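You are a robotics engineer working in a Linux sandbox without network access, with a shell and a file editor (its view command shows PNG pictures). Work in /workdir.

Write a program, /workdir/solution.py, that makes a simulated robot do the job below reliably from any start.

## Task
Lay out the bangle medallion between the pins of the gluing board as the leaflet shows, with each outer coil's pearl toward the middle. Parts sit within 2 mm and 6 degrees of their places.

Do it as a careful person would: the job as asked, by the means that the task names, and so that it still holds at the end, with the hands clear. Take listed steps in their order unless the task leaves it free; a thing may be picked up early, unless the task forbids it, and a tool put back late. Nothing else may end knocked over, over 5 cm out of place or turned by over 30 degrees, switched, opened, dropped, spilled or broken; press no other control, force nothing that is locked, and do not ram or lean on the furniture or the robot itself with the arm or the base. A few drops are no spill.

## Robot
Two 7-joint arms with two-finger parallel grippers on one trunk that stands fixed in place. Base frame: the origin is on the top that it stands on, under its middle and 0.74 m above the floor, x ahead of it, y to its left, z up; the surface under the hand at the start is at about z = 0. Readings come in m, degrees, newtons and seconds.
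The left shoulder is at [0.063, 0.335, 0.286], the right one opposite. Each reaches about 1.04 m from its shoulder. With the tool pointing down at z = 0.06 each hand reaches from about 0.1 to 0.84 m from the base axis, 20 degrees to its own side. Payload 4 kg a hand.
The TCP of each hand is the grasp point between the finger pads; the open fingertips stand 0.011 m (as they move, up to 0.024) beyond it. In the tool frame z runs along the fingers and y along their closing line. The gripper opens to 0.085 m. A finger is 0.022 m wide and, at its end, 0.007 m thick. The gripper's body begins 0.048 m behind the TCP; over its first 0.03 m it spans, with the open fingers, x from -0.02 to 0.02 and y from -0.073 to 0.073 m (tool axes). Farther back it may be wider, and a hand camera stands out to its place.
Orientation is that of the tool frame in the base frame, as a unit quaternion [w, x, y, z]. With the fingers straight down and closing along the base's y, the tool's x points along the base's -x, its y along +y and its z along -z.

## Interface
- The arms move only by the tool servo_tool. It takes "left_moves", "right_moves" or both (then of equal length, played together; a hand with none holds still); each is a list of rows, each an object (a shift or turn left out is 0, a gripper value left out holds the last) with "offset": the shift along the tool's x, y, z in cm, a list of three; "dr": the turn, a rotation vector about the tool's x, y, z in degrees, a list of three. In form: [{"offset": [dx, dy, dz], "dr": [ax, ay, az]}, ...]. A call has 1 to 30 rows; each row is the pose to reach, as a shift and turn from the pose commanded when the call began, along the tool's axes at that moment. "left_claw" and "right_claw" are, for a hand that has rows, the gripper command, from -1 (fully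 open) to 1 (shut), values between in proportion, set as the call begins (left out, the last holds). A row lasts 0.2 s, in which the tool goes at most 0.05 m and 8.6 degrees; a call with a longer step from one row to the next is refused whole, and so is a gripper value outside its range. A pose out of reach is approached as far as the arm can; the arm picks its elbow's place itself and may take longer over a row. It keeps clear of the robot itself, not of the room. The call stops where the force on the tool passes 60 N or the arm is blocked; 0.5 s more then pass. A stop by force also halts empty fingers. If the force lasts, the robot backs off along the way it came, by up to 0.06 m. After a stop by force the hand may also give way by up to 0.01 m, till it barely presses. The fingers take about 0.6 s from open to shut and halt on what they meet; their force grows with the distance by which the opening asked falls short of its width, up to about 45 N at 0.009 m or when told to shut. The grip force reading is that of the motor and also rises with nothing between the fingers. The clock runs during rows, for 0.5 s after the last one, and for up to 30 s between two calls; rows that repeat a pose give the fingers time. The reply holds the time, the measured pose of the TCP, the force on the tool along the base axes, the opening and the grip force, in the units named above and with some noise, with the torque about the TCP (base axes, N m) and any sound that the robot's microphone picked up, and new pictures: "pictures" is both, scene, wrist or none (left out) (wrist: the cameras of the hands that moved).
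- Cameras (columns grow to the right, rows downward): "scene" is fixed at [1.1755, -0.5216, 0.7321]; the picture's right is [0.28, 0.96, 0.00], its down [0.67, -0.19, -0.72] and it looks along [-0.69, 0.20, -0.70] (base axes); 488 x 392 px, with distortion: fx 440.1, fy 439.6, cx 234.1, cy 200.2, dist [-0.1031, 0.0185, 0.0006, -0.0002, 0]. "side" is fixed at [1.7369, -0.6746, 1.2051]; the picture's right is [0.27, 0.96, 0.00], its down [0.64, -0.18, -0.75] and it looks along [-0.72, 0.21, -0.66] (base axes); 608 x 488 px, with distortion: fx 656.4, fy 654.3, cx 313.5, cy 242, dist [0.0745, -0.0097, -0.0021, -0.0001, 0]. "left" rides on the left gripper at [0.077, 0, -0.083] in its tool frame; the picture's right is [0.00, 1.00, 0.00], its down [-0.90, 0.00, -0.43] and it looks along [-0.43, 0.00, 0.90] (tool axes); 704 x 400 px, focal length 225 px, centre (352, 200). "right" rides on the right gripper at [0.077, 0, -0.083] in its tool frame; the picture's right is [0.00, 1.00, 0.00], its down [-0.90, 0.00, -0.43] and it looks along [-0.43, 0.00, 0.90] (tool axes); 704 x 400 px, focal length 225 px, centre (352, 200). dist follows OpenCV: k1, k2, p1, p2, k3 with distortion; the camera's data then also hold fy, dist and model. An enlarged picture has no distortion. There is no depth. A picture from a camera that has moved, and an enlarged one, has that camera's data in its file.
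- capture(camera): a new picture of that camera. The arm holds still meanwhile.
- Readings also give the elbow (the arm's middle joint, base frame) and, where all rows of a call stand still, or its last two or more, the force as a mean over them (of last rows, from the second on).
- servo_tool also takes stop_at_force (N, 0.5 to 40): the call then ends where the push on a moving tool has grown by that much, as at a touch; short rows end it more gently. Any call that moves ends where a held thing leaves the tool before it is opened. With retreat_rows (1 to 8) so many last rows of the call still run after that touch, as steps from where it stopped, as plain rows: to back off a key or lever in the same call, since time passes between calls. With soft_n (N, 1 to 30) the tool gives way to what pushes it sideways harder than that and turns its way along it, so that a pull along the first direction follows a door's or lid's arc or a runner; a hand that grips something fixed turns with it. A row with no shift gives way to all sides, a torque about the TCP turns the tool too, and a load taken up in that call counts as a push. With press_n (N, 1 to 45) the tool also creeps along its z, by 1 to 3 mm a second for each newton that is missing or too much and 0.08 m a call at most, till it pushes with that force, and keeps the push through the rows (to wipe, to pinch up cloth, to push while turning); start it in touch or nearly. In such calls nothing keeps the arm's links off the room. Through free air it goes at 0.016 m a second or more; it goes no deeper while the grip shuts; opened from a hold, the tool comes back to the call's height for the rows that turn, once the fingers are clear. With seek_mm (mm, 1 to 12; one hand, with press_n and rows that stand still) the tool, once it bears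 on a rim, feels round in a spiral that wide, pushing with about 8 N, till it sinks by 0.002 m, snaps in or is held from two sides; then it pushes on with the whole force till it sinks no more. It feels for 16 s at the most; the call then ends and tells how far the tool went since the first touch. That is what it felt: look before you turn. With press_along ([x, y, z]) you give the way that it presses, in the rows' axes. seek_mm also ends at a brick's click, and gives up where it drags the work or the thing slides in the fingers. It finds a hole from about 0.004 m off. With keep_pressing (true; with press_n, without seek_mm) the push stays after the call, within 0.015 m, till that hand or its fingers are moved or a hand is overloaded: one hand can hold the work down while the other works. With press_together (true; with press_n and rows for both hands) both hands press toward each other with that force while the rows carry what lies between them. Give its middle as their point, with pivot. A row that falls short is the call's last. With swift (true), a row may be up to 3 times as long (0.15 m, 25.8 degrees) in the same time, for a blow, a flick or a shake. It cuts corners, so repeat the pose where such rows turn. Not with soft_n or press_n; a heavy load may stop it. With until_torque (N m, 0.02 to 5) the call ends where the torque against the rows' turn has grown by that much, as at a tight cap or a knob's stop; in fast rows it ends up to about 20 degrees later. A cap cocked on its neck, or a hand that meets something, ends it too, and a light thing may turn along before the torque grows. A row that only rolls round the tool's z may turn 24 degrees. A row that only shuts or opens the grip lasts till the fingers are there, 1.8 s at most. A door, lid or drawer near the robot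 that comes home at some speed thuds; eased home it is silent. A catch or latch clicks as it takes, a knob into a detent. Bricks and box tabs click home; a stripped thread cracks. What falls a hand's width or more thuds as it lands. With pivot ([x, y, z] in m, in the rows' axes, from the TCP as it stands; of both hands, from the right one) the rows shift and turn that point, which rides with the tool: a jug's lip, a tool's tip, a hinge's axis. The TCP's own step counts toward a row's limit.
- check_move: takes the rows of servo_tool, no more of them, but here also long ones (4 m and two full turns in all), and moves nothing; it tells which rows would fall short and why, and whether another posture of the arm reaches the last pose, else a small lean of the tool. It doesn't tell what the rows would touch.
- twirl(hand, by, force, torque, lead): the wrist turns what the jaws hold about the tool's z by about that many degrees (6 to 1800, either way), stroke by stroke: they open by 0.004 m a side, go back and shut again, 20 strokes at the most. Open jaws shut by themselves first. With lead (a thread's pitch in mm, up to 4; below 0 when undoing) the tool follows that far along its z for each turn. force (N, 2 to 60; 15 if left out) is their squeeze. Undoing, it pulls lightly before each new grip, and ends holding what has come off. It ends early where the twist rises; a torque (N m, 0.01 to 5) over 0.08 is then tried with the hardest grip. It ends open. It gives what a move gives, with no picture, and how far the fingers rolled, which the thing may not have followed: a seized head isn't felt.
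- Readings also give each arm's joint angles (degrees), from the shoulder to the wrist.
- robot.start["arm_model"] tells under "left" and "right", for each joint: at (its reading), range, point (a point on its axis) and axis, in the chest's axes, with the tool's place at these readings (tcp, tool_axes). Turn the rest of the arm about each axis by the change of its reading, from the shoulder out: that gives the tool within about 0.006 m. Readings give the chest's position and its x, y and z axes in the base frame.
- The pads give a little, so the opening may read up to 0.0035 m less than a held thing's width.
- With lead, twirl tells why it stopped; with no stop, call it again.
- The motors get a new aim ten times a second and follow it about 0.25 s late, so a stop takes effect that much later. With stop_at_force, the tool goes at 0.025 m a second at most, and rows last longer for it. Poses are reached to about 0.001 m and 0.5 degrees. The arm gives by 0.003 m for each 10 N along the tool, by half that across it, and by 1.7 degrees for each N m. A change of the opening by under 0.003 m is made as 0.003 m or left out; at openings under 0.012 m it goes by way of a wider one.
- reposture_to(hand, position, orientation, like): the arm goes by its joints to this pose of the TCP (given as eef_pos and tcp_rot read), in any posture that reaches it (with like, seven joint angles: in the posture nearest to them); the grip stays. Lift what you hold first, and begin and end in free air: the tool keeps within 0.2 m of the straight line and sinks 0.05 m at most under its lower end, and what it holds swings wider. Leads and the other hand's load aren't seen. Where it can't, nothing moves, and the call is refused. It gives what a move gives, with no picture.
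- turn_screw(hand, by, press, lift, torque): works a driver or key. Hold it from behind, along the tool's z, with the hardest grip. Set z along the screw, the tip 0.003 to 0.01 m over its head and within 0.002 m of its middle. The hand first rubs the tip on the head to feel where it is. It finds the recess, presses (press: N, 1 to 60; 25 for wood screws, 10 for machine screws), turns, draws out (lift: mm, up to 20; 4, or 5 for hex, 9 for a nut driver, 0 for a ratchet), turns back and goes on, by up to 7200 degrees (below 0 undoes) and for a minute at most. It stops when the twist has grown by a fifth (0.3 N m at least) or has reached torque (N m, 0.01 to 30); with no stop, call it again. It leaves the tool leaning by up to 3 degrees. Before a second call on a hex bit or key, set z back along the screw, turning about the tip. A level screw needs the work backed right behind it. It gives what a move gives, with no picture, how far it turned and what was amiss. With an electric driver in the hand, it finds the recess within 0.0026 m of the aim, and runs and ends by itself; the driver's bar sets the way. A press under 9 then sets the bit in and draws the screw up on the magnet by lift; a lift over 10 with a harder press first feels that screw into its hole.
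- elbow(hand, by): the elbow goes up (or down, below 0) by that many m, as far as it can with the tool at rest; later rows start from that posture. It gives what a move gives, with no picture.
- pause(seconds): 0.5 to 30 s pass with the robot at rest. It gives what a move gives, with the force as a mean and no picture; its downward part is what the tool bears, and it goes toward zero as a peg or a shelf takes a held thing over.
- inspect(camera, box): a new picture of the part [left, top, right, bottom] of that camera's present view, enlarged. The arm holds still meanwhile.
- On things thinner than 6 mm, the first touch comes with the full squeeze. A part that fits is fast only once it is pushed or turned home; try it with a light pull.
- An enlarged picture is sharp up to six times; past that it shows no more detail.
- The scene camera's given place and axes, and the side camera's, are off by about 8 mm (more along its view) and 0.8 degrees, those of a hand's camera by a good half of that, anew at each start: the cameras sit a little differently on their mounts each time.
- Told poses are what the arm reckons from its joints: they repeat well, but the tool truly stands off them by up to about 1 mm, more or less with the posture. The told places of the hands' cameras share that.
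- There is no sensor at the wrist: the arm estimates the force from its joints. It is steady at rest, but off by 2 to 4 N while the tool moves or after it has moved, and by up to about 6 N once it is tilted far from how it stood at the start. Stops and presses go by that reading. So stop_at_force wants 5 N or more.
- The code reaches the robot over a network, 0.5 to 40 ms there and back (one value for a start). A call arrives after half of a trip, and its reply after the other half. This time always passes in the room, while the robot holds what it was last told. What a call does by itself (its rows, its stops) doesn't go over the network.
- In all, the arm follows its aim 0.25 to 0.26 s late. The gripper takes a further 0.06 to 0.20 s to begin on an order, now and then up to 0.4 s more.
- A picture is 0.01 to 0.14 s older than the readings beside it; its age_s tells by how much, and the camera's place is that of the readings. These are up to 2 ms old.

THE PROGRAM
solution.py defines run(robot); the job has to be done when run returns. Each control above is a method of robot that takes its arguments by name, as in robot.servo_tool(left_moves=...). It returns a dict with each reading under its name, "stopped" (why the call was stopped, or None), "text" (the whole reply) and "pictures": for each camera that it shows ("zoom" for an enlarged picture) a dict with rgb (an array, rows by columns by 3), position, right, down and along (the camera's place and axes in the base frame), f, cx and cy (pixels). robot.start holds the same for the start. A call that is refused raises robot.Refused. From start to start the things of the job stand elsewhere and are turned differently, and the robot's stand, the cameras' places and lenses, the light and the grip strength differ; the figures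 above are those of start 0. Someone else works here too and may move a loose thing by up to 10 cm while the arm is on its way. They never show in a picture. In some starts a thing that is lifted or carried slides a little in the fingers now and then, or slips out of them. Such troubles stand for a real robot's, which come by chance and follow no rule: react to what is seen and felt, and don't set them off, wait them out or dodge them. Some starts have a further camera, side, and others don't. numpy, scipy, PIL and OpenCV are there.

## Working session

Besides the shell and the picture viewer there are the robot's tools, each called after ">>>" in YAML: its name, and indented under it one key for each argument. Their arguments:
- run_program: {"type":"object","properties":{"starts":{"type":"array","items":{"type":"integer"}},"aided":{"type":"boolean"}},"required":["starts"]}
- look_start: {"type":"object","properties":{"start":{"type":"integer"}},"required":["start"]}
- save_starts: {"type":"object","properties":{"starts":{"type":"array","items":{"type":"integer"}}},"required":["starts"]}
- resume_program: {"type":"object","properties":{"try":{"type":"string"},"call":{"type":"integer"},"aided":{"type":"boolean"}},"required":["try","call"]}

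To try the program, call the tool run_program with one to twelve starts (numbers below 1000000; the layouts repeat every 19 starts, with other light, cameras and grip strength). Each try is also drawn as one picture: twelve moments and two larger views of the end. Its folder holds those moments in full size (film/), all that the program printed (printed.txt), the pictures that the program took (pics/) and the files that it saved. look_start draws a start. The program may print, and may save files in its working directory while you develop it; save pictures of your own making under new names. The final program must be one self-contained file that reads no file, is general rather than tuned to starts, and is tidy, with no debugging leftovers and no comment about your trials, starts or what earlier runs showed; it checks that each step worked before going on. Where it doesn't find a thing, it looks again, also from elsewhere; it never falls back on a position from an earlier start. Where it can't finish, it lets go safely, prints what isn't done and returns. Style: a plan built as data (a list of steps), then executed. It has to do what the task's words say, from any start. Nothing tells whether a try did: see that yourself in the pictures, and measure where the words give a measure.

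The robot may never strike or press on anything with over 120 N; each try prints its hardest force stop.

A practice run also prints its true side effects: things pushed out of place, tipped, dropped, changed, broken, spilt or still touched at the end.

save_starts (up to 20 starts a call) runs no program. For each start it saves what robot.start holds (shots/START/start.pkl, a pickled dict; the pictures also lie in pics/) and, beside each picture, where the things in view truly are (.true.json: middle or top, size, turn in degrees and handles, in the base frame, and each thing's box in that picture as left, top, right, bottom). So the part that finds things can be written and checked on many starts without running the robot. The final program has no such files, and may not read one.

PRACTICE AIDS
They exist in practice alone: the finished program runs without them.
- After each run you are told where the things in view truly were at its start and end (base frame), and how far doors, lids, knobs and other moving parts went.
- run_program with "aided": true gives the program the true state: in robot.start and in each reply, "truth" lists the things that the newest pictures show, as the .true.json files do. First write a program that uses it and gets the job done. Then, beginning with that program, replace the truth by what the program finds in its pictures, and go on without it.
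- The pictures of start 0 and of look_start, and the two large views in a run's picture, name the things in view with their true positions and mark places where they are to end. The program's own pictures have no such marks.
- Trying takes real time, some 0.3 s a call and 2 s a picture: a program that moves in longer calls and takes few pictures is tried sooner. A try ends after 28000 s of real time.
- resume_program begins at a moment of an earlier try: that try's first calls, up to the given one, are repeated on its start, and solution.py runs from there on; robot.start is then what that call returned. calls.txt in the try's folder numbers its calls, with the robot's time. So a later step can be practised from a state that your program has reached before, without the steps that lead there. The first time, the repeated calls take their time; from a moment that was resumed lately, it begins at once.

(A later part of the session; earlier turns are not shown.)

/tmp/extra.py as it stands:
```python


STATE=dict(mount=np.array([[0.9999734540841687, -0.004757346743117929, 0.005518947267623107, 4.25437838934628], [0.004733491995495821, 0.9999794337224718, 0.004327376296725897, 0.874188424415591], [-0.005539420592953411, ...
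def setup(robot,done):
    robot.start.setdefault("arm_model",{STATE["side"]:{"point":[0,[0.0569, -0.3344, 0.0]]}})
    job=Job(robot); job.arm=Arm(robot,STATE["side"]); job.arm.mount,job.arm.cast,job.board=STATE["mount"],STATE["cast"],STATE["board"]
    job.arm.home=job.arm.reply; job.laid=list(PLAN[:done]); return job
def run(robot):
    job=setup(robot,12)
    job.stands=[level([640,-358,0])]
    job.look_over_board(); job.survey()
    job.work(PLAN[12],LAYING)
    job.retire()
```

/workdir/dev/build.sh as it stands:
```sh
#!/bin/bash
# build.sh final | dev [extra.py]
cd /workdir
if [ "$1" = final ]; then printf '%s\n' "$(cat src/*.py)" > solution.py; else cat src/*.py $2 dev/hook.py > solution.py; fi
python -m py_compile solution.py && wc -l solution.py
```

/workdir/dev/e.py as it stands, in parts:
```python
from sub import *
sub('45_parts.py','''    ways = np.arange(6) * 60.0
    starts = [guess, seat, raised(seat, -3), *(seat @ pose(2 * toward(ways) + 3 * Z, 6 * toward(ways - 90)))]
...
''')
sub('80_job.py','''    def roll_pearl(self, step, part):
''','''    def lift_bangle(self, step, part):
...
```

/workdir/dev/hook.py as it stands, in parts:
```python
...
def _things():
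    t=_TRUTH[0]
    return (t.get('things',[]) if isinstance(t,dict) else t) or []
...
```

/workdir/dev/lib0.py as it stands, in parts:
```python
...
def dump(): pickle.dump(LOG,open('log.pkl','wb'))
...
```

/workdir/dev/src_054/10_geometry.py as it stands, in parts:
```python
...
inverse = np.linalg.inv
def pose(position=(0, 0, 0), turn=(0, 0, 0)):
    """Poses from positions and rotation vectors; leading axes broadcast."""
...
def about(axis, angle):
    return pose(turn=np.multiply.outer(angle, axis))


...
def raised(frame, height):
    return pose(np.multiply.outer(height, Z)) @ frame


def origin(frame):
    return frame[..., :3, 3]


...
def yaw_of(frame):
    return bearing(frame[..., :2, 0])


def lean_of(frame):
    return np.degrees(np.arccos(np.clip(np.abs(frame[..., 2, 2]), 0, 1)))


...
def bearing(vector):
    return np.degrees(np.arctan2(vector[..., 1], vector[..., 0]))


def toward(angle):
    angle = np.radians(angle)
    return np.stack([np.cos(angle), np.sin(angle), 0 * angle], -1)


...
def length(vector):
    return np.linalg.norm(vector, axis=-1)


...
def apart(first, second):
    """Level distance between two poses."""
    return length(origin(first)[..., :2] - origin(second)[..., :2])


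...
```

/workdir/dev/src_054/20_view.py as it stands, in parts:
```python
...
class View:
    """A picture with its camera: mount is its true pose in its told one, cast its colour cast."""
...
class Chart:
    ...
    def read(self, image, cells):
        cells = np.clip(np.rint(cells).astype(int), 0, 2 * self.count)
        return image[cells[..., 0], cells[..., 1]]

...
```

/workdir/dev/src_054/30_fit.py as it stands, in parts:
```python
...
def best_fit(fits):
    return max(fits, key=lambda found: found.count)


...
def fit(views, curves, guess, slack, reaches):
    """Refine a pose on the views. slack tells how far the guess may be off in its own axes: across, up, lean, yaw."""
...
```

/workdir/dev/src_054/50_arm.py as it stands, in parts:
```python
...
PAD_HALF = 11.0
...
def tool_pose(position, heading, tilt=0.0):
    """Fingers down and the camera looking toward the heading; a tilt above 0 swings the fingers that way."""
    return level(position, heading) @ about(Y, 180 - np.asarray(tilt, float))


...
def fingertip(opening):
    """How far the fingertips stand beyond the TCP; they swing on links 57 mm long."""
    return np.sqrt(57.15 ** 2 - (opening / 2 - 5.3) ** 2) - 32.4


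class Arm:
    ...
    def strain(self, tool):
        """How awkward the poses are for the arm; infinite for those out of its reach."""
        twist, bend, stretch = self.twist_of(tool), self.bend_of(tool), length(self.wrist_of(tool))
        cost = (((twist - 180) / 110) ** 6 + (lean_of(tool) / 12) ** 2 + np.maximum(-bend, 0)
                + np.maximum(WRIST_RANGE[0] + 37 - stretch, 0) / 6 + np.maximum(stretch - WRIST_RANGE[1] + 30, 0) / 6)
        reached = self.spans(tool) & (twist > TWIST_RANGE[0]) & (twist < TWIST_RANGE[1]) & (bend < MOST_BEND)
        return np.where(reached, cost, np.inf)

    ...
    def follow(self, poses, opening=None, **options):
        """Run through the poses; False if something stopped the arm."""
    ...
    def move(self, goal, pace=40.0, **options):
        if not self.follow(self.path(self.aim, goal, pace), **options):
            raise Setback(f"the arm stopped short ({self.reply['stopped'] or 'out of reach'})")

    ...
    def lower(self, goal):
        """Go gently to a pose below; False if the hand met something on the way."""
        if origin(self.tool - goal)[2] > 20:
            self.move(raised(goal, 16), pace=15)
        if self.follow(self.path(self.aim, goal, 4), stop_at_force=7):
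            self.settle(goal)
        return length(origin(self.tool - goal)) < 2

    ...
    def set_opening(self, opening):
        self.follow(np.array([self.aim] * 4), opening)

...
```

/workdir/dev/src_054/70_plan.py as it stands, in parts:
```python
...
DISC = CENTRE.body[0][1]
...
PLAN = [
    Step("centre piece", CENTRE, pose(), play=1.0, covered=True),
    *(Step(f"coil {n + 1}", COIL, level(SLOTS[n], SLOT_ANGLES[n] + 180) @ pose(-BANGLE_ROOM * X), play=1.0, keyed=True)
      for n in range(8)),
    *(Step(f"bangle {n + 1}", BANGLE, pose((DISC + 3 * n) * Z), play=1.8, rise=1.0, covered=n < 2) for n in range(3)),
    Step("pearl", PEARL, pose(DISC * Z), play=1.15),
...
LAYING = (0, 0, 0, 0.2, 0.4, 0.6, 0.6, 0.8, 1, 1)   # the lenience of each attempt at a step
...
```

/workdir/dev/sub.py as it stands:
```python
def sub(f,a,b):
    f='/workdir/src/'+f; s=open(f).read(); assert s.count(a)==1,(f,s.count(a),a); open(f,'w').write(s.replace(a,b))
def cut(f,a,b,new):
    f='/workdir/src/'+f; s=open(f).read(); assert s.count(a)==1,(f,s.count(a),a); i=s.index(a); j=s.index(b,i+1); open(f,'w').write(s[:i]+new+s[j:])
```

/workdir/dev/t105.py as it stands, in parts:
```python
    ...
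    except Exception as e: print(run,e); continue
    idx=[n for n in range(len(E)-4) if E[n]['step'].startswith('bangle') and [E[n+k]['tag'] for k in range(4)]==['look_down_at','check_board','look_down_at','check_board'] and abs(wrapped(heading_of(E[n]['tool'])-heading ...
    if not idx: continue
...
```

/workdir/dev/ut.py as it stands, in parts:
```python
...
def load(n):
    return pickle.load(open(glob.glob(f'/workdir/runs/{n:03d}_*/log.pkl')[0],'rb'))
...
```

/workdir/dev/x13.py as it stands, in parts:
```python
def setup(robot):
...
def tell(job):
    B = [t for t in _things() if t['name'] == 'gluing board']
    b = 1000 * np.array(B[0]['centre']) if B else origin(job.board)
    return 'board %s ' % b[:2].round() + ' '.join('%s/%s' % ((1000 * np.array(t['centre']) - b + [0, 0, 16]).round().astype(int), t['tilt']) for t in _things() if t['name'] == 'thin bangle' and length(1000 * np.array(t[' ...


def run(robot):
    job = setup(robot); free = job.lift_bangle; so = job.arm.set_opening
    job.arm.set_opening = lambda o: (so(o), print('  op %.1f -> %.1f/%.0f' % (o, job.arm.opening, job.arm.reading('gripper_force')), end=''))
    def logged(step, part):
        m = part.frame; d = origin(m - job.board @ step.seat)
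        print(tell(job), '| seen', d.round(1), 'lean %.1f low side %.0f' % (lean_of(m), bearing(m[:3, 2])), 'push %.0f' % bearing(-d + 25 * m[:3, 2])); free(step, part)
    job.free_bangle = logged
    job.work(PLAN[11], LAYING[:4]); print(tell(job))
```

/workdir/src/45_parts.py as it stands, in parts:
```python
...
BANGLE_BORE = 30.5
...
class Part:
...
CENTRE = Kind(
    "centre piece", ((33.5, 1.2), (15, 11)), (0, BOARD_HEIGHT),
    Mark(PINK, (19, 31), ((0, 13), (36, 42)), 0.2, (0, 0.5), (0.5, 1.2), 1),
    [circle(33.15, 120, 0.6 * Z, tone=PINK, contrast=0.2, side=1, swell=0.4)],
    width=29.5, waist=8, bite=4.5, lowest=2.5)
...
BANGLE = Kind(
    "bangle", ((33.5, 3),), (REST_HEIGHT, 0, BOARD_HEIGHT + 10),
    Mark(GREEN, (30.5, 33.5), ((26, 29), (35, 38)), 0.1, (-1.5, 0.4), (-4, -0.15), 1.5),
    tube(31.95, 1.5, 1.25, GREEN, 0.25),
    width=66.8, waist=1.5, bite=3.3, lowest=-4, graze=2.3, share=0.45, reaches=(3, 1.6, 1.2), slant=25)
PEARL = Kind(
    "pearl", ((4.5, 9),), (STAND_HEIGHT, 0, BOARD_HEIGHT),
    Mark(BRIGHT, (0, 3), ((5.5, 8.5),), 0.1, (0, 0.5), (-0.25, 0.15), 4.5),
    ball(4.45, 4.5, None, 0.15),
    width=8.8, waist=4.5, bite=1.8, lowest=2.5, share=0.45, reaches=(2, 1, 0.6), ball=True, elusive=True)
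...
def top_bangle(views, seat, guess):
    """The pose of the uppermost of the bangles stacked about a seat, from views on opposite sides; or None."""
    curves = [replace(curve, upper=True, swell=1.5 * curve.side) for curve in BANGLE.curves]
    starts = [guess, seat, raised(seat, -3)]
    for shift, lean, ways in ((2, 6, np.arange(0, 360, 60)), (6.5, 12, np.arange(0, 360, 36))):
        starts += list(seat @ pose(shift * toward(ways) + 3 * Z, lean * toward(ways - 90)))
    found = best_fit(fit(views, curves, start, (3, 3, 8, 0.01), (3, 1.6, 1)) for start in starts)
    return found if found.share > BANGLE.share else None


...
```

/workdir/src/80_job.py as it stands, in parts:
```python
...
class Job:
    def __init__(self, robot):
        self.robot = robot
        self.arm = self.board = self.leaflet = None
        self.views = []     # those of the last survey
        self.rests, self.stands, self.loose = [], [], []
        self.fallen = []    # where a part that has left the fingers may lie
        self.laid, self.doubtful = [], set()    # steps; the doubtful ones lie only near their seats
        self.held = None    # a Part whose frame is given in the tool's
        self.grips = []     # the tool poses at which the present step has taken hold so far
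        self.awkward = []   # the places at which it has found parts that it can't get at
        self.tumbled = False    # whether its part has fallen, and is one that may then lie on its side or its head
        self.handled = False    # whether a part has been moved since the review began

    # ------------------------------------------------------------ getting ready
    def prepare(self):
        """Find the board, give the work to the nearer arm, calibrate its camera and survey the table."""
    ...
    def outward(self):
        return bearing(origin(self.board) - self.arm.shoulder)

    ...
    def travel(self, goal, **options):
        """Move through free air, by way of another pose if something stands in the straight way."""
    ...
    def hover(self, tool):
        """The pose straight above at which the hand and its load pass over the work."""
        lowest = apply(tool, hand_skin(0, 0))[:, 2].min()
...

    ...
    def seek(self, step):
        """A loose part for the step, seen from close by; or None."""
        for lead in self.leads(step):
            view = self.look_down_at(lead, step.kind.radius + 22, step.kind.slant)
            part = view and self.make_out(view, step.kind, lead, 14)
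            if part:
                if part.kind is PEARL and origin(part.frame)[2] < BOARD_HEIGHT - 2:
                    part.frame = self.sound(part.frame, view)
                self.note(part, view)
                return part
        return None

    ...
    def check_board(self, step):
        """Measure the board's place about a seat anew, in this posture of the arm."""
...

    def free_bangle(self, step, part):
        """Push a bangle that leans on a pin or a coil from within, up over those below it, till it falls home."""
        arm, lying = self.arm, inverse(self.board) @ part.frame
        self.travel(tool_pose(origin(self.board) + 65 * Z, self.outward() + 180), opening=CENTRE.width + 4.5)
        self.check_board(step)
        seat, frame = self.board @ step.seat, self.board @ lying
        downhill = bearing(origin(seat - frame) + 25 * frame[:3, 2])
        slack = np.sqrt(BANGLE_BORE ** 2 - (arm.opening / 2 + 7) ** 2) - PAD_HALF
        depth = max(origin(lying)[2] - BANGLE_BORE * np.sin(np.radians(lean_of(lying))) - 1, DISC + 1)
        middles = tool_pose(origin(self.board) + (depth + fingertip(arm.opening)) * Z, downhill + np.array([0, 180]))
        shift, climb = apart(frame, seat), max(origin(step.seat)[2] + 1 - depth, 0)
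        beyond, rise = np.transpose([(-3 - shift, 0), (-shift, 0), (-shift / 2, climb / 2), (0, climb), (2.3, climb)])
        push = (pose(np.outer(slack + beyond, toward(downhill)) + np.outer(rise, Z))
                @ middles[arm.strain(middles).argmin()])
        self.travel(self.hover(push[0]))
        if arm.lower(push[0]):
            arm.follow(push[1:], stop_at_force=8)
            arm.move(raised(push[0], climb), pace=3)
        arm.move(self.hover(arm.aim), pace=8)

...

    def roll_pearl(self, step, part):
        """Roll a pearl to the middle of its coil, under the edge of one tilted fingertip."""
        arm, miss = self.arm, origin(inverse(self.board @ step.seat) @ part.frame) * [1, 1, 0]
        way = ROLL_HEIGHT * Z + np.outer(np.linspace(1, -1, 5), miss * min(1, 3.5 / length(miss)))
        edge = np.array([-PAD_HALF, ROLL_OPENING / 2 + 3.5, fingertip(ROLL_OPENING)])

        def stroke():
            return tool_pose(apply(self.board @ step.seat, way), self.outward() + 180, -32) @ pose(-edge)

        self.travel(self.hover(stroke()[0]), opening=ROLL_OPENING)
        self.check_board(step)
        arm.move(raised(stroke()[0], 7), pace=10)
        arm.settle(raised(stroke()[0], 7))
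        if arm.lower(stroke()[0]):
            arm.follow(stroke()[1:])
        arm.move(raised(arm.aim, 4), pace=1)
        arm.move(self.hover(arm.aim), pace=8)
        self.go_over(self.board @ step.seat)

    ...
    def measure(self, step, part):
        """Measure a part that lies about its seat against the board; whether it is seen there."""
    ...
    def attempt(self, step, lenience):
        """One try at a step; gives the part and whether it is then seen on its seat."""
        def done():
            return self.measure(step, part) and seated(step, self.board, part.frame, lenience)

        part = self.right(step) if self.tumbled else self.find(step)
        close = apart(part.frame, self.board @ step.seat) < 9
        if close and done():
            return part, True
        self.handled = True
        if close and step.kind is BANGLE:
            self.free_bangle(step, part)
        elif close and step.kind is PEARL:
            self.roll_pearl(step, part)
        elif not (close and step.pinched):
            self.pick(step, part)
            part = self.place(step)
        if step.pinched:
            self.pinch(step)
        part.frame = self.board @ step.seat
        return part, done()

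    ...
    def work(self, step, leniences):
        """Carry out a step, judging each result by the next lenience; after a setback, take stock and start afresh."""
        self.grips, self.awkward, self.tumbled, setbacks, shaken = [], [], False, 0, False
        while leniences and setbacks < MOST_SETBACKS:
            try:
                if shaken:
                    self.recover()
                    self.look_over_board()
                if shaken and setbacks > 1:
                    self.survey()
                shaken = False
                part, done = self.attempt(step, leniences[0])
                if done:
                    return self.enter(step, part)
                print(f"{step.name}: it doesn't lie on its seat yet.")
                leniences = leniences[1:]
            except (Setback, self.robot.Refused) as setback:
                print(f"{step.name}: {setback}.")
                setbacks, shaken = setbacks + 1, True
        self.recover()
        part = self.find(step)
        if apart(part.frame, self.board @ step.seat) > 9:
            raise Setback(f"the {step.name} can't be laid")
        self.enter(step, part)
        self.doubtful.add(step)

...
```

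```bash
cd /workdir/dev; sed -i "s/if E\[n\]\['step'\].startswith/if str(E[n]['step']).startswith/" t105.py; python t105.py | tr ';' '\n' | tail -22 | tr '\n' ';'; python - <<'EOF'
import pickle
D=pickle.load(open('/workdir/dev/bang.pkl','rb'))
d=D[0]; print([t for t in d['truth'] if 'bangle' in t['name'] or 'board' in t['name']])
EOF
```

```text
 030_start52 6 True; 030_start53 8 True; 030_start54 10 True; 034_start0 8 True; 034_start2 4 True; 034_start47 6 True; 034_start52 8 True; 034_start61 4 True; 034_start62 9 True; 034_start63 6 True; 034_start65 6 True; 036_start76 6 True; 036_start79 8 True; 036_start81 6 True; 036_start82 6 True; 056_start110 6 True; 057_start110 8 True; 058_start110 2 True; 059_start110 3 True; 060_start110 1 True; 061_start110 2 True; 217;[{'name': 'thin bangle', 'centre': [0.416, -0.162, 0.018], 'size': [0.067, 0.067, 0.003], 'yaw': 138.0, 'tilt': 0, 'foot_top_z': [0.016, 0.019]}, {'name': 'thin bangle', 'centre': [0.35, -0.234, 0.018], 'size': [0.067, 0.067, 0.003], 'yaw': 138.0, 'tilt': 0, 'foot_top_z': [0.016, 0.019]}, {'name': 'thin bangle', 'centre': [0.497, -0.451, 0.021], 'size': [0.067, 0.067, 0.003], 'yaw': 107.0, 'tilt': 0, 'foot_top_z': [0.019, 0.022]}, {'name': 'gluing board', 'centre': [0.496, -0.451, 0.016], 'size': [0.16, 0.26, 0.031], 'yaw': 135.0, 'tilt': 0, 'foot_top_z': [0.0, 0.031]}]
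```

```bash
cd /workdir/dev; cat > bg.py <<'EOF'
from env import *
D=pickle.load(open('/workdir/dev/bang.pkl','rb'))
def vs(item):
    out=[]
    for e in item['views']:
        t=e['told']; v=View(dict(rgb=cv2.imread(e['file'])[...,::-1] if e['file'] else cv2.imdecode(e['png'],1),position=origin(t)/1000,right=t[:3,0],down=t[:3,1],along=t[:3,2],f=e['focal'][0],cx=e['middle'][0],cy=e['middle'][1]),e['mount'],e['cast'])
        v.told=inverse(e['board'])@v.told; out.append(v)
    return out
def seat_of(item): return PLAN[8+int(item['step'][-1])].seat
def true_of(item):
    B=[t for t in item['truth'] if t['name']=='gluing board']; b=item['views'][1]['board']
    c=1000*np.array(B[0]['centre']) if B else origin(b)
    T=sorted((t for t in item['truth'] if t['name']=='thin bangle' and length((1000*np.array(t['centre'])-c)[:2])<25),key=lambda t:-t['centre'][2])
    if not T: return None
    t=T[0]; d=1000*np.array(t['centre'])-c; d[2]=1000*t['centre'][2]-18
    return b[:3,:3].T@d,t['tilt'],len(T)
def mid(f): return origin(f@pose(1.5*Z))
EOF
cat > t106.py <<'EOF'
from bg import *
res=[]
for k,it in enumerate(D):
    tr=true_of(it)
    if tr is None: continue
    V=vs(it); seat=seat_of(it)
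    curves=[replace(curve,upper=True,swell=1.5*curve.side) for curve in BANGLE.curves]
    starts=[seat,raised(seat,-3)]
    for shift,lean,ways in ((2,6,np.arange(0,360,60)),(6.5,12,np.arange(0,360,36))):
        starts+=list(seat@pose(shift*toward(ways)+3*Z,lean*toward(ways-90)))
    F=[fit(V,curves,s,(3,3,8,0.01),(3,1.6,1)) for s in starts]
    res.append((k,tr,F))
    b=best_fit(F); err=mid(b.frame)-tr[0]
    if length(err[:2])>1.8 or abs(err[2])>1.2 or abs(lean_of(b.frame)-tr[1])>2.5:
        g=min(F,key=lambda f:length(mid(f.frame)-tr[0])+0.3*abs(lean_of(f.frame)-tr[1]))
        print(k,it['run'],it['step'],'true',tr[0].round(1),tr[1],tr[2],'best',mid(b.frame).round(1),'%.1f %.2f'%(lean_of(b.frame),b.share),'| nearest',mid(g.frame).round(1),'%.1f %.2f'%(lean_of(g.frame),g.share),flush=True)
pickle.dump([(k,tr,[(f.frame,f.share,f.count) for f in F]) for k,tr,F in res],open('bang_fits.pkl','wb'))
EOF
time python t106.py
```

```text
75 030_start47 bangle 1 true [0. 0. 3.] 0 1 best [ 0.8 -0.1  1.7] 1.3 0.89 | nearest [ 0.6 -0.1  2.4] 0.4 0.82
82 030_start49 bangle 3 true [ 0.7 -0.7  9. ] 0 3 best [0.4 0.2 7.8] 0.6 0.88 | nearest [0.4 0.2 7.8] 0.6 0.88
133 034_start47 bangle 2 true [0. 0. 6.] 0 2 best [0.3 0.5 4.7] 1.6 0.88 | nearest [0.2 0.  5. ] 1.4 0.81
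145 034_start61 bangle 2 true [0.7 0.7 6. ] 0 2 best [0.8 0.1 4.8] 1.5 0.93 | nearest [0.8 0.1 4.8] 1.5 0.91
180 036_start79 bangle 2 true [-0.7  0.7  6. ] 0 2 best [0.  0.9 4.8] 0.4 0.84 | nearest [-0.5  0.3  6. ] 0.1 0.79
181 036_start79 bangle 3 true [-0.7  0.7  9. ] 0 3 best [0.3 0.6 7.7] 0.4 0.83 | nearest [-0.3  0.   9. ] 0.4 0.78
201 057_start110 bangle 3 true [ 7.1  1.4 11. ] 11 3 best [ 0.4 -0.9  4.7] 1.4 0.76 | nearest [ 6.2  0.9 10.7] 12.6 0.62
202 057_start110 bangle 3 true [ 7.8  0.7 11. ] 12 3 best [-0.1 -1.1  4.7] 1.4 0.69 | nearest [ 7.2  0.6 10.8] 13.8 0.62
203 057_start110 bangle 3 true [ 7.8  0.7 11. ] 12 3 best [ 0.3 -1.2  4.7] 1.5 0.67 | nearest [ 7.2  0.7 10.8] 13.2 0.54
210 058_start110 bangle 3 true [10.6 -4.9 12. ] 13 3 best [-0.2  0.7  5.6] 0.5 0.84 | nearest [ 6.  -3.4 12.3] 11.9 0.18
211 059_start110 bangle 3 true [ 7.1  1.4 11. ] 11 3 best [ 0.3 -1.   5.5] 0.7 0.76 | nearest [ 6.1  0.8 10.7] 12.8 0.58
212 059_start110 bangle 3 true [ 7.8  0.7 11. ] 12 3 best [-0.3 -1.2  5.4] 0.6 0.75 | nearest [ 6.9  0.5 10.8] 13.6 0.61
213 059_start110 bangle 3 true [ 7.8  0.7 11. ] 12 3 best [-0.  -0.6  5.6] 2.1 0.67 | nearest [ 6.9  0.5 10.8] 13.6 0.59
215 061_start110 bangle 3 true [ 3.5  0.7 11. ] 8 3 best [-1.3  0.3  5.2] 1.1 0.78 | nearest [4.  1.  9.6] 8.1 0.64
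216 061_start110 bangle 3 true [ 4.2 -0.  11. ] 8 3 best [ 4.2 -0.1  9.2] 7.5 0.78 | nearest [ 3.6 -0.2 10.5] 6.1 0.70
real	0m46.619s
user	0m44.376s
sys	0m0.430s
```

```bash
cd /workdir/dev; cat > t107.py <<'EOF'
from bg import *
res=[]
def fits(V,seat):
    curves=[replace(curve,upper=True,swell=1.5*curve.side) for curve in BANGLE.curves]
    starts=[seat,raised(seat,-3)]
    for shift,lean,ways in ((2,6,np.arange(0,360,60)),(6.5,12,np.arange(0,360,36))):
        starts+=list(seat@pose(shift*toward(ways)+3*Z,lean*toward(ways-90)))
    return [fit(V,curves,s,(3,3,8,0.01),(3,1.6,1)) for s in starts]
R=pickle.load(open('bang_fits.pkl','rb'))
print('present, flat: best share, best share of fits clearly above')
a=[]
for k,tr,F in R:
    seat=seat_of(D[k]); b=max(F,key=lambda f:f[2])
    if tr[1]<=1:
        up=[f for f in F if origin(f[0]-b[0])[2]>1.5 or lean_of(f[0])>4.5]
        a.append((b[1],max([f[1] for f in up]+[0])))
a=np.array(a); print(len(a),np.percentile(a[:,0],[0,5,50,100]),np.percentile(a[:,1],[50,90,95,99,100]),np.percentile(a[:,1]/a[:,0],[50,90,95,99,100]))
print('leaning: best share, z of best over seat')
for k,tr,F in R:
    seat=seat_of(D[k]); b=max(F,key=lambda f:f[2])
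    if tr[1]>1: print('%d:%s t%d o%.0f s%.2f z%.1f l%.0f;'%(k,D[k]['step'][-1],tr[1],length(tr[0][:2]),b[1],origin(b[0]-seat)[2],lean_of(b[0])),end=' ')
print()
print('absent')
a=[]
for k,tr,F in R:
    if tr[1]<=1 and tr[2]<3:
        seat=PLAN[9+tr[2]].seat; G=fits(vs(D[k]),seat)
        b=best_fit(G); up=[f for f in G if origin(f.frame-seat)[2]>-1.7]
        u=best_fit(up) if up else None
        a.append((b.share,origin(b.frame-seat)[2],u.share if u else 0,lean_of(u.frame) if u else 0,origin(u.frame-seat)[2] if u else 0))
a=np.array(a); print(len(a)); print(np.percentile(a,[0,5,50,90,95,100],axis=0))
EOF
time python t107.py
```

```text
present, flat: best share, best share of fits clearly above
129 [0.75 0.81 0.89 0.99] [0.54 0.66 0.68 0.71 0.72] [0.61 0.75 0.79 0.83 0.84]
leaning: best share, z of best over seat
1:2 t5 o1 s0.88 z2.9 l5; 2:2 t5 o1 s0.94 z3.4 l6; 6:1 t9 o2 s1.00 z5.2 l9; 7:1 t9 o2 s0.91 z5.4 l9; 12:1 t8 o1 s0.96 z4.7 l8; 13:1 t8 o1 s0.97 z4.6 l8; 22:1 t9 o1 s0.98 z5.1 l9; 23:1 t9 o1 s0.99 z5.1 l9; 29:2 t6 o1 s0.90 z3.6 l7; 30:2 t6 o1 s0.89 z3.5 l6; 34:1 t10 o2 s0.84 z4.9 l10; 35:1 t10 o2 s0.96 z5.4 l10; 37:2 t6 o1 s0.96 z3.3 l6; 38:2 t6 o1 s0.94 z3.8 l6; 42:1 t9 o1 s0.93 z4.6 l9; 43:1 t9 o1 s0.87 z4.4 l9; 45:2 t6 o0 s0.85 z3.6 l6; 46:2 t6 o0 s0.85 z3.2 l6; 55:2 t5 o0 s0.86 z3.2 l5; 56:2 t5 o0 s0.90 z3.1 l5; 58:3 t3 o0 s0.90 z1.7 l2; 59:3 t3 o0 s0.90 z1.7 l2; 68:2 t6 o1 s0.92 z3.7 l6; 69:2 t6 o1 s0.92 z3.8 l6; 73:1 t8 o1 s0.96 z4.3 l9; 74:1 t8 o1 s0.95 z4.4 l9; 86:3 t3 o1 s0.89 z0.8 l2; 87:3 t3 o1 s0.88 z1.1 l3; 89:2 t6 o2 s0.92 z3.0 l6; 90:2 t6 o2 s0.88 z3.6 l7; 94:1 t9 o1 s0.89 z4.3 l9; 95:1 t9 o1 s0.91 z4.3 l9; 100:1 t8 o1 s0.91 z4.0 l8; 101:1 t8 o1 s0.88 z3.9 l8; 104:3 t4 o2 s0.79 z0.9 l4; 105:3 t4 o2 s0.75 z2.1 l4; 108:1 t8 o0 s0.97 z4.7 l9; 109:1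 t8 o0 s0.98 z4.6 l9; 111:2 t5 o1 s0.91 z2.8 l5; 112:2 t5 o1 s0.94 z3.0 l5; 114:3 t3 o0 s0.81 z1.7 l3; 115:3 t3 o0 s0.89 z1.6 l3; 119:2 t9 o3 s0.81 z2.8 l9; 120:2 t9 o3 s0.86 z4.0 l7; 121:2 t7 o3 s0.91 z3.5 l6; 122:2 t7 o3 s0.93 z3.8 l7; 130:1 t10 o2 s0.95 z5.3 l10; 131:1 t10 o2 s0.91 z5.5 l10; 136:1 t8 o1 s0.94 z4.6 l8; 137:1 t8 o1 s0.92 z4.6 l8; 139:2 t6 o1 s0.85 z2.5 l5; 140:2 t6 o1 s0.84 z2.5 l5; 148:1 t8 o1 s1.00 z4.7 l9; 149:1 t8 o1 s0.99 z4.7 l8; 152:3 t3 o1 s0.97 z1.6 l3; 153:3 t3 o1 s0.97 z1.5 l3; 158:2 t5 o2 s0.87 z3.3 l6; 159:2 t5 o2 s0.89 z3.1 l6; 163:1 t8 o0 s0.99 z4.0 l8; 164:1 t8 o0 s0.98 z4.3 l8; 169:1 t9 o1 s0.91 z5.0 l9; 170:1 t9 o1 s0.90 z5.0 l9; 175:1 t8 o1 s0.71 z4.4 l9; 176:1 t8 o1 s0.94 z4.7 l8; 178:2 t5 o1 s0.84 z3.3 l6; 179:2 t5 o1 s0.81 z3.4 l6; 183:1 t10 o3 s0.98 z5.2 l10; 184:1 t10 o3 s0.97 z5.4 l10; 189:1 t9 o1 s0.99 z5.5 l10; 190:1 t9 o1 s0.98 z5.5 l10; 195:1 t12 o2 s1.00 z6.8 l12; 196:1 t12 o2 s1.00 z6.7 l12; 201:3 t11 o7 s0.76 z-4.0 l1; 202:3 t12 o8 s0.69 z-4.0 l1; 203:3 t12 o8 s0.67 z-4.0 l1; 204:3 t12 o7 s0.79 z2.0 l11; 205:3 t12 o7 s0.76 z2.2 l11; 206:3 t12 o6 s0.72 z2.0 l11; 207:3 t12 o6 s0.74 z2.2 l11; 208:3 t11 o5 s0.70 z1.9 l11; 209:3 t11 o6 s0.80 z2.3 l11; 210:3 t13 o12 s0.84 z-3.1 l0; 211:3 t11 o7 s0.76 z-3.2 l1; 212:3 t12 o8 s0.75 z-3.3 l1; 213:3 t12 o8 s0.67 z-3.1 l2; 214:3 t11 o6 s0.80 z2.3 l11; 215:3 t8 o4 s0.78 z-3.5 l1; 216:3 t8 o4 s0.78 z0.5 l8; 
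absent
65
[[ 0.77 -3.92  0.    0.   -1.24]
 [ 0.8  -3.77  0.    0.   -1.  ]
 [ 0.91 -3.04  0.    0.    0.  ]
 [ 0.97 -2.78  0.31  8.05  1.97]
 [ 0.98 -2.75  0.34  8.76  2.6 ]
 [ 0.99 -2.69  0.42 10.95  2.92]]
real	0m13.141s
user	0m12.961s
sys	0m0.326s
```

```bash
cd /workdir/dev; cat sub.py; python - <<'EOF'
from sub import *
sub('45_parts.py','''    """The pose of the uppermost of the bangles stacked about a seat, from views on opposite sides; or None."""''',
'''    """The pose of a bangle on or over a seat, told from those below it by views from opposite sides; or None."""''')
sub('45_parts.py','starts = [guess, seat, raised(seat, -3)]','starts = [guess, seat]')
sub('45_parts.py','''    found = best_fit(fit(views, curves, start, (3, 3, 8, 0.01), (3, 1.6, 1)) for start in starts)
    return found if found.share > BANGLE.share else None
''','''    fits = [fit(views, curves, start, (3, 3, 8, 0.01), (3, 1.6, 1)) for start in starts]
    fits = [found for found in fits if origin(found.frame - seat)[2] > -2 and found.share > BANGLE.share]
    return best_fit(fits) if fits else None
''')
EOF
cat > t108.py <<'EOF'
from bg import *
n=0
for k,it in enumerate(D):
    tr=true_of(it)
    if tr is None: continue
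    b=top_bangle(vs(it),seat_of(it),seat_of(it)); n+=1
    if b is None: print(k,it['run'],'NONE true',tr[0].round(1),tr[1]); continue
    err=mid(b.frame)-tr[0]
    if length(err[:2])>1.8 or abs(err[2])>1.2 or abs(lean_of(b.frame)-tr[1])>2.5 or k>200:
        print(k,it['run'],it['step'],'true',tr[0].round(1),tr[1],tr[2],'best',mid(b.frame).round(1),'%.1f %.2f'%(lean_of(b.frame),b.share),flush=True)
print(n)
EOF
python t108.py
```

```text
def sub(f,a,b):
    f='/workdir/src/'+f; s=open(f).read(); assert s.count(a)==1,(f,s.count(a),a); open(f,'w').write(s.replace(a,b))
def cut(f,a,b,new):
    f='/workdir/src/'+f; s=open(f).read(); assert s.count(a)==1,(f,s.count(a),a); i=s.index(a); j=s.index(b,i+1); open(f,'w').write(s[:i]+new+s[j:])
75 030_start47 bangle 1 true [0. 0. 3.] 0 1 best [ 0.8 -0.1  1.7] 1.3 0.89
133 034_start47 bangle 2 true [0. 0. 6.] 0 2 best [0.3 0.5 4.7] 1.6 0.88
145 034_start61 bangle 2 true [0.7 0.7 6. ] 0 2 best [0.8 0.1 4.8] 1.5 0.93
201 057_start110 bangle 3 true [ 7.1  1.4 11. ] 11 3 best [ 4.9  0.9 13.8] 6.9 0.67
202 057_start110 bangle 3 true [ 7.8  0.7 11. ] 12 3 best [ 7.2  0.6 10.8] 13.8 0.62
203 057_start110 bangle 3 true [ 7.8  0.7 11. ] 12 3 best [ 6.5  0.4 12.9] 9.7 0.55
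204 057_start110 bangle 3 true [ 6.4  2.1 11. ] 12 3 best [ 6.6  2.1 10.6] 11.4 0.79
205 057_start110 bangle 3 true [ 6.4  2.1 11. ] 12 3 best [ 6.6  2.  10.8] 11.4 0.76
206 057_start110 bangle 3 true [ 5.6  2.9 11. ] 12 3 best [ 5.6  2.8 10.7] 10.7 0.72
207 057_start110 bangle 3 true [ 5.6  2.9 11. ] 12 3 best [ 5.7  2.7 10.8] 10.9 0.74
208 057_start110 bangle 3 true [ 4.9  2.1 11. ] 11 3 best [ 5.6  2.1 10.6] 11.0 0.70
209 058_start110 bangle 3 true [ 5.7  1.4 11. ] 11 3 best [ 5.7  2.2 11. ] 11.0 0.80
210 058_start110 NONE true [10.6 -4.9 12. ] 13
211 059_start110 bangle 3 true [ 7.1  1.4 11. ] 11 3 best [ 4.8  0.9 13.8] 7.1 0.70
212 059_start110 bangle 3 true [ 7.8  0.7 11. ] 12 3 best [ 6.9  0.5 10.8] 13.6 0.61
213 059_start110 bangle 3 true [ 7.8  0.7 11. ] 12 3 best [ 6.4  0.4 12.3] 10.1 0.60
214 060_start110 bangle 3 true [ 5.7  1.4 11. ] 11 3 best [ 5.7  2.2 11. ] 11.1 0.80
215 061_start110 bangle 3 true [ 3.5  0.7 11. ] 8 3 best [ 2.3  1.2 12. ] 6.3 0.75
216 061_start110 bangle 3 true [ 4.2 -0.  11. ] 8 3 best [ 4.2 -0.1  9.2] 7.5 0.78
217
```

```bash
cd /workdir/dev; python - <<'EOF'
from sub import *
cut('80_job.py','    def free_bangle(self, step, part):','    def roll_pearl(self, step, part):','''    def come_over(self, step, part, opening):
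        """Stand over a bangle that is caught and place it anew by the board; gives the way down to its seat."""
        lying = inverse(self.board) @ part.frame
        self.travel(tool_pose(origin(self.board) + 65 * Z, self.outward() + 180), opening=opening)
        self.check_board(step)
        part.frame = self.board @ lying
        return bearing(origin(self.board @ step.seat - part.frame) + 25 * part.frame[:3, 2])

    def push_bangle(self, step, part):
        """Push a bangle that leans on a pin or a coil from within, up over those below it, till it falls home."""
        arm, downhill = self.arm, self.come_over(step, part, CENTRE.width + 4.5)
        lying = inverse(self.board) @ part.frame
        slack = np.sqrt(BANGLE_BORE ** 2 - (arm.opening / 2 + 7) ** 2) - PAD_HALF
        depth = max(origin(lying)[2] - BANGLE_BORE * np.sin(np.radians(lean_of(lying))) - 1, DISC + 1)
        middles = tool_pose(origin(self.board) + (depth + fingertip(arm.opening)) * Z, downhill + np.array([0, 180]))
        shift, climb = apart(lying, step.seat), max(origin(step.seat)[2] + 1 - depth, 0)
        beyond, rise = np.transpose([(-3 - shift, 0), (-shift, 0), (-shift / 2, climb / 2), (0, climb), (2.3, climb)])
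        push = (pose(np.outer(slack + beyond, toward(downhill)) + np.outer(rise, Z))
                @ middles[arm.strain(middles).argmin()])
        self.travel(self.hover(push[0]))
        if arm.lower(push[0]):
            arm.follow(push[1:], stop_at_force=8)
            arm.move(raised(push[0], climb), pace=3)
        arm.move(self.hover(arm.aim), pace=8)

    def lift_bangle(self, step, part):
        """Spread the fingers inside a bangle that is caught, lift it free and set it level on its seat."""
        spread = 2 * (np.sqrt(BANGLE_BORE ** 2 - PAD_HALF ** 2) - 7)
        arm, downhill = self.arm, self.come_over(step, part, spread - 7)
        seat = pose(origin(self.board @ step.seat))
        holds = tool_pose(fingertip(spread) * Z, downhill + np.array([0, 180]))
        hold = holds[arm.strain(seat @ holds).argmin()]
        depth = origin(self.board)[2] + max(origin(step.seat)[2] + 1.5, DISC + 3.5)
        grip = raised(part.frame, depth - origin(part.frame)[2]) @ about(Z, -yaw_of(part.frame)) @ hold
        self.travel(self.hover(grip))
        if arm.lower(grip):
            arm.set_opening(spread + 4)
            arm.move(raised(arm.aim, 6), pace=3)
            arm.move(raised(seat @ hold, 8), pace=3)
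            arm.lower(raised(seat @ hold, 1.2))
            arm.set_opening(spread - 6)
        arm.move(self.hover(arm.aim), pace=8)

''')
sub('80_job.py','''            self.free_bangle(step, part)
''','''            self.pushed = not self.pushed and apart(part.frame, self.board @ step.seat) < 4
            (self.push_bangle if self.pushed else self.lift_bangle)(step, part)
''')
sub('80_job.py','''        self.handled = False    # whether a part has been moved since the review began
''','''        self.pushed = False     # whether its last remedy for a caught bangle was a push
        self.handled = False    # whether a part has been moved since the review began
''')
sub('80_job.py','''        self.grips, self.awkward, self.tumbled, setbacks, shaken = [], [], False, 0, False
''','''        self.grips, self.awkward, self.tumbled, self.pushed = [], [], False, False
        setbacks, shaken = 0, False
''')
sub('80_job.py','''            if part:
                if part.kind is PEARL and origin''','''            if not part and step.kind is BANGLE and apart(lead, self.board @ step.seat) < 9:
                # In one view, the bangles below may outshine one that is caught on them.
                stacked = Part(BANGLE, lead, traced=True)
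                part = self.measure(step, stacked) and stacked
            if part:
                if part.kind is PEARL and origin''')
EOF
grep -n "def find_rest" -A28 ../src/60_ground.py
```

```text
103:def find_rest(view, bangle):
104-    """The frame of the dark bar under a bangle, x along it; None if it lies on none."""
105-    frames = lattice(np.arange(-90, 90, 2), np.arange(-20, 21, 2))
106-    frames = level([*origin(bangle)[:2], 0], frames[:, 0]) @ pose(np.outer(frames[:, 1], Y))
107-    left, bar, right = (
108-        np.nan_to_num(view.colours(apply(frames, lattice(np.arange(-39, 40, 6), across, [7]))) @ BRIGHT,
109-                      nan=5).mean(1) for across in ((27, 30, 36), (-23, -20, 0, 20, 23), (-27, -30, -36)))
110-    contrast = (left + right) / 2 - bar - np.abs(left - right) / 4
111-    return frames[contrast.argmax()] if contrast.max() > 0.35 else None
112-
113-
```

```bash
cd /workdir/dev; python - <<'EOF'
s=open('x13.py').read()
i=s.index('def run(robot):')
s=s[:i]+'''def run(robot):
    job = setup(robot)
    def logged(name):
        f = getattr(job, name)
        def g(step, part):
            m = part.frame; d = origin(m - job.board @ step.seat)
            print(tell(job), '| seen', d.round(1), 'lean %.1f' % lean_of(m), name); f(step, part)
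        setattr(job, name, g)
    logged('lift_bangle'); logged('push_bangle')
    job.work(PLAN[11], LAYING[:4]); print(tell(job))
'''
open('x13.py','w').write(s)
EOF
./build.sh dev dev/x13.py
```

```text
1763 solution.py
```

>>> resume_program:
  try: "055_start110"
  call: 421
  aided: true

```text
start 110: the program ran to its end; ended at 531 s after 67 calls; force stops 0; side effects: none; picture: runs/062_start110/film.png
truly, at the start (base frame, m): pink centre piece middle [0.473, -0.239, 0.006], turned 173.0 degrees; pearl coil middle [0.662, -0.471, 0.005], turned -61.0 degrees; pearl coil middle [0.741, -0.49, 0.005], turned -166.0 degrees; pearl coil middle [0.626, -0.512, 0.005], turned -122.0 degrees; pearl coil middle [0.717, -0.55, 0.005], turned 6.0 degrees; pearl coil middle [0.574, -0.549, 0.005], turned 84.0 degrees; pearl coil middle [0.646, -0.595, 0.005], turned -110.0 degrees; pearl coil middle [0.526, -0.593, 0.005], turned 118.0 degrees; pearl coil middle [0.588, -0.689, 0.005], turned 28.0 degrees; thin bangle middle [0.373, -0.186, 0.018], turned 138.0 degrees; thin bangle middle [0.307, -0.259, 0.018], turned 138.0 degrees; thin bangle middle [0.241, -0.332, 0.018], turned 138.0 degrees; loose pearl middle [0.417, -0.342, 0.017], turned 131.0 degrees; hanging ring middle [0.31, -0.396, 0.004], turned 135.0 degrees; tight pompom middle [0.219, -0.45, 0.017], turned -161.0 degrees; medallion leaflet middle [0.325, -0.711, 0.133], turned 131.0 degrees
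truly, at the end (base frame, m): pink centre piece middle [0.498, -0.45, 0.024], turned 144.0 degrees; pearl coil middle [0.546, -0.45, 0.023], turned 1.0 degrees; pearl coil middle [0.497, -0.4, 0.023], turned 90.0 degrees; pearl coil middle [0.532, -0.485, 0.023], turned -47.0 degrees; pearl coil middle [0.462, -0.415, 0.023], turned 136.0 degrees; pearl coil middle [0.497, -0.499, 0.023], turned -89.0 degrees; pearl coil middle [0.532, -0.414, 0.023], turned 45.0 degrees; pearl coil middle [0.462, -0.484, 0.023], turned -137.0 degrees; pearl coil middle [0.448, -0.45, 0.023], turned -180.0 degrees; thin bangle middle [0.497, -0.449, 0.027], turned 101.0 degrees; thin bangle middle [0.497, -0.451, 0.021], turned 94.0 degrees; thin bangle middle [0.498, -0.449, 0.024], turned 123.0 degrees; hanging ring middle [0.31, -0.396, 0.004], turned 135.0 degrees; tight pompom middle [0.219, -0.45, 0.017], turned -161.0 degrees; gluing board middle [0.497, -0.45, 0.016], turned 135.0 degrees; pearl stand middle [0.417, -0.342, 0.007], turned 131.0 degrees
board [ 496. -453.] [-2 -3 29]/8 [ 0  0 21]/0 [ 1  1 24]/0 | seen [-1.2 -2.9  3.8] lean 5.9 push_bangle
bangle 3: it doesn't lie on its seat yet.
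board [ 497. -450.] [-2 -3 29]/8 [ 0 -1 21]/0 [ 1  1 24]/0 | seen [-1.2 -2.9  4. ] lean 5.8 lift_bangle
board [ 497. -450.] [ 0  1 27]/0 [ 0 -1 21]/0 [ 1  1 24]/0
real 34 s, 29 pictures
```

>>> resume_program:
  try: "055_start110"
  call: 447
  aided: true

```text
start 110: the program ran to its end; ended at 518 s after 30 calls; force stops 0; side effects: none; picture: runs/063_start110/film.png
truly, at the start (base frame, m): pink centre piece middle [0.473, -0.239, 0.006], turned 173.0 degrees; pearl coil middle [0.662, -0.471, 0.005], turned -61.0 degrees; pearl coil middle [0.741, -0.49, 0.005], turned -166.0 degrees; pearl coil middle [0.626, -0.512, 0.005], turned -122.0 degrees; pearl coil middle [0.717, -0.55, 0.005], turned 6.0 degrees; pearl coil middle [0.574, -0.549, 0.005], turned 84.0 degrees; pearl coil middle [0.646, -0.595, 0.005], turned -110.0 degrees; pearl coil middle [0.526, -0.593, 0.005], turned 118.0 degrees; pearl coil middle [0.588, -0.689, 0.005], turned 28.0 degrees; thin bangle middle [0.373, -0.186, 0.018], turned 138.0 degrees; thin bangle middle [0.307, -0.259, 0.018], turned 138.0 degrees; thin bangle middle [0.241, -0.332, 0.018], turned 138.0 degrees; loose pearl middle [0.417, -0.342, 0.017], turned 131.0 degrees; hanging ring middle [0.31, -0.396, 0.004], turned 135.0 degrees; tight pompom middle [0.219, -0.45, 0.017], turned -161.0 degrees; medallion leaflet middle [0.325, -0.711, 0.133], turned 131.0 degrees
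truly, at the end (base frame, m): pink centre piece middle [0.496, -0.453, 0.024], turned 144.0 degrees; pearl coil middle [0.545, -0.453, 0.023], turned 1.0 degrees; pearl coil middle [0.496, -0.403, 0.023], turned 90.0 degrees; pearl coil middle [0.53, -0.488, 0.023], turned -47.0 degrees; pearl coil middle [0.461, -0.418, 0.023], turned 136.0 degrees; pearl coil middle [0.496, -0.502, 0.023], turned -89.0 degrees; pearl coil middle [0.53, -0.417, 0.023], turned 45.0 degrees; pearl coil middle [0.46, -0.487, 0.023], turned -137.0 degrees; pearl coil middle [0.446, -0.453, 0.023], turned -180.0 degrees; thin bangle middle [0.496, -0.453, 0.027], turned 98.0 degrees; thin bangle middle [0.496, -0.454, 0.021], turned 95.0 degrees; thin bangle middle [0.495, -0.452, 0.024], turned 122.0 degrees; hanging ring middle [0.31, -0.396, 0.004], turned 135.0 degrees; tight pompom middle [0.219, -0.45, 0.017], turned -161.0 degrees; gluing board middle [0.496, -0.453, 0.016], turned 135.0 degrees; pearl stand middle [0.417, -0.342, 0.007], turned 131.0 degrees
board [ 496. -453.] [-4 -6 29]/11 [ 0 -1 21]/0 [-1  1 24]/0 | seen [-3.4 -4.9  4. ] lean 10.5 lift_bangle
board [ 496. -453.] [ 0  0 27]/0 [ 0 -1 21]/0 [-1  1 24]/0
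real 15 s, 11 pictures
```

```bash
cd /workdir/dev; cat > x14.py <<'EOF'


def _tell(job):
    B = [t for t in _things() if t['name'] == 'gluing board']
    b = 1000 * np.array(B[0]['centre']) if B else origin(job.board)
    return 'board %s ' % b[:2].round() + ' '.join('%s/%s' % ((1000 * np.array(t['centre']) - b + [0, 0, 16]).round().astype(int), t['tilt']) for t in _things() if t['name'] == 'thin bangle' and length(1000 * np.array(t['centre']) - b) < 40)


_lift = Job.lift_bangle
def _both(job, step, part):
    m = part.frame; d = origin(m - job.board @ step.seat)
    print(_tell(job), '| seen', d.round(1), 'lean %.1f' % lean_of(m)); _lift(job, step, part)
Job.lift_bangle = Job.push_bangle = _both


def run(robot):
    job = Job(robot)
    job.prepare()
    for step in PLAN[:12]:
        job.work(step, LAYING)
    print(_tell(job))
EOF
./build.sh dev dev/x14.py
```

```text
1755 solution.py
```

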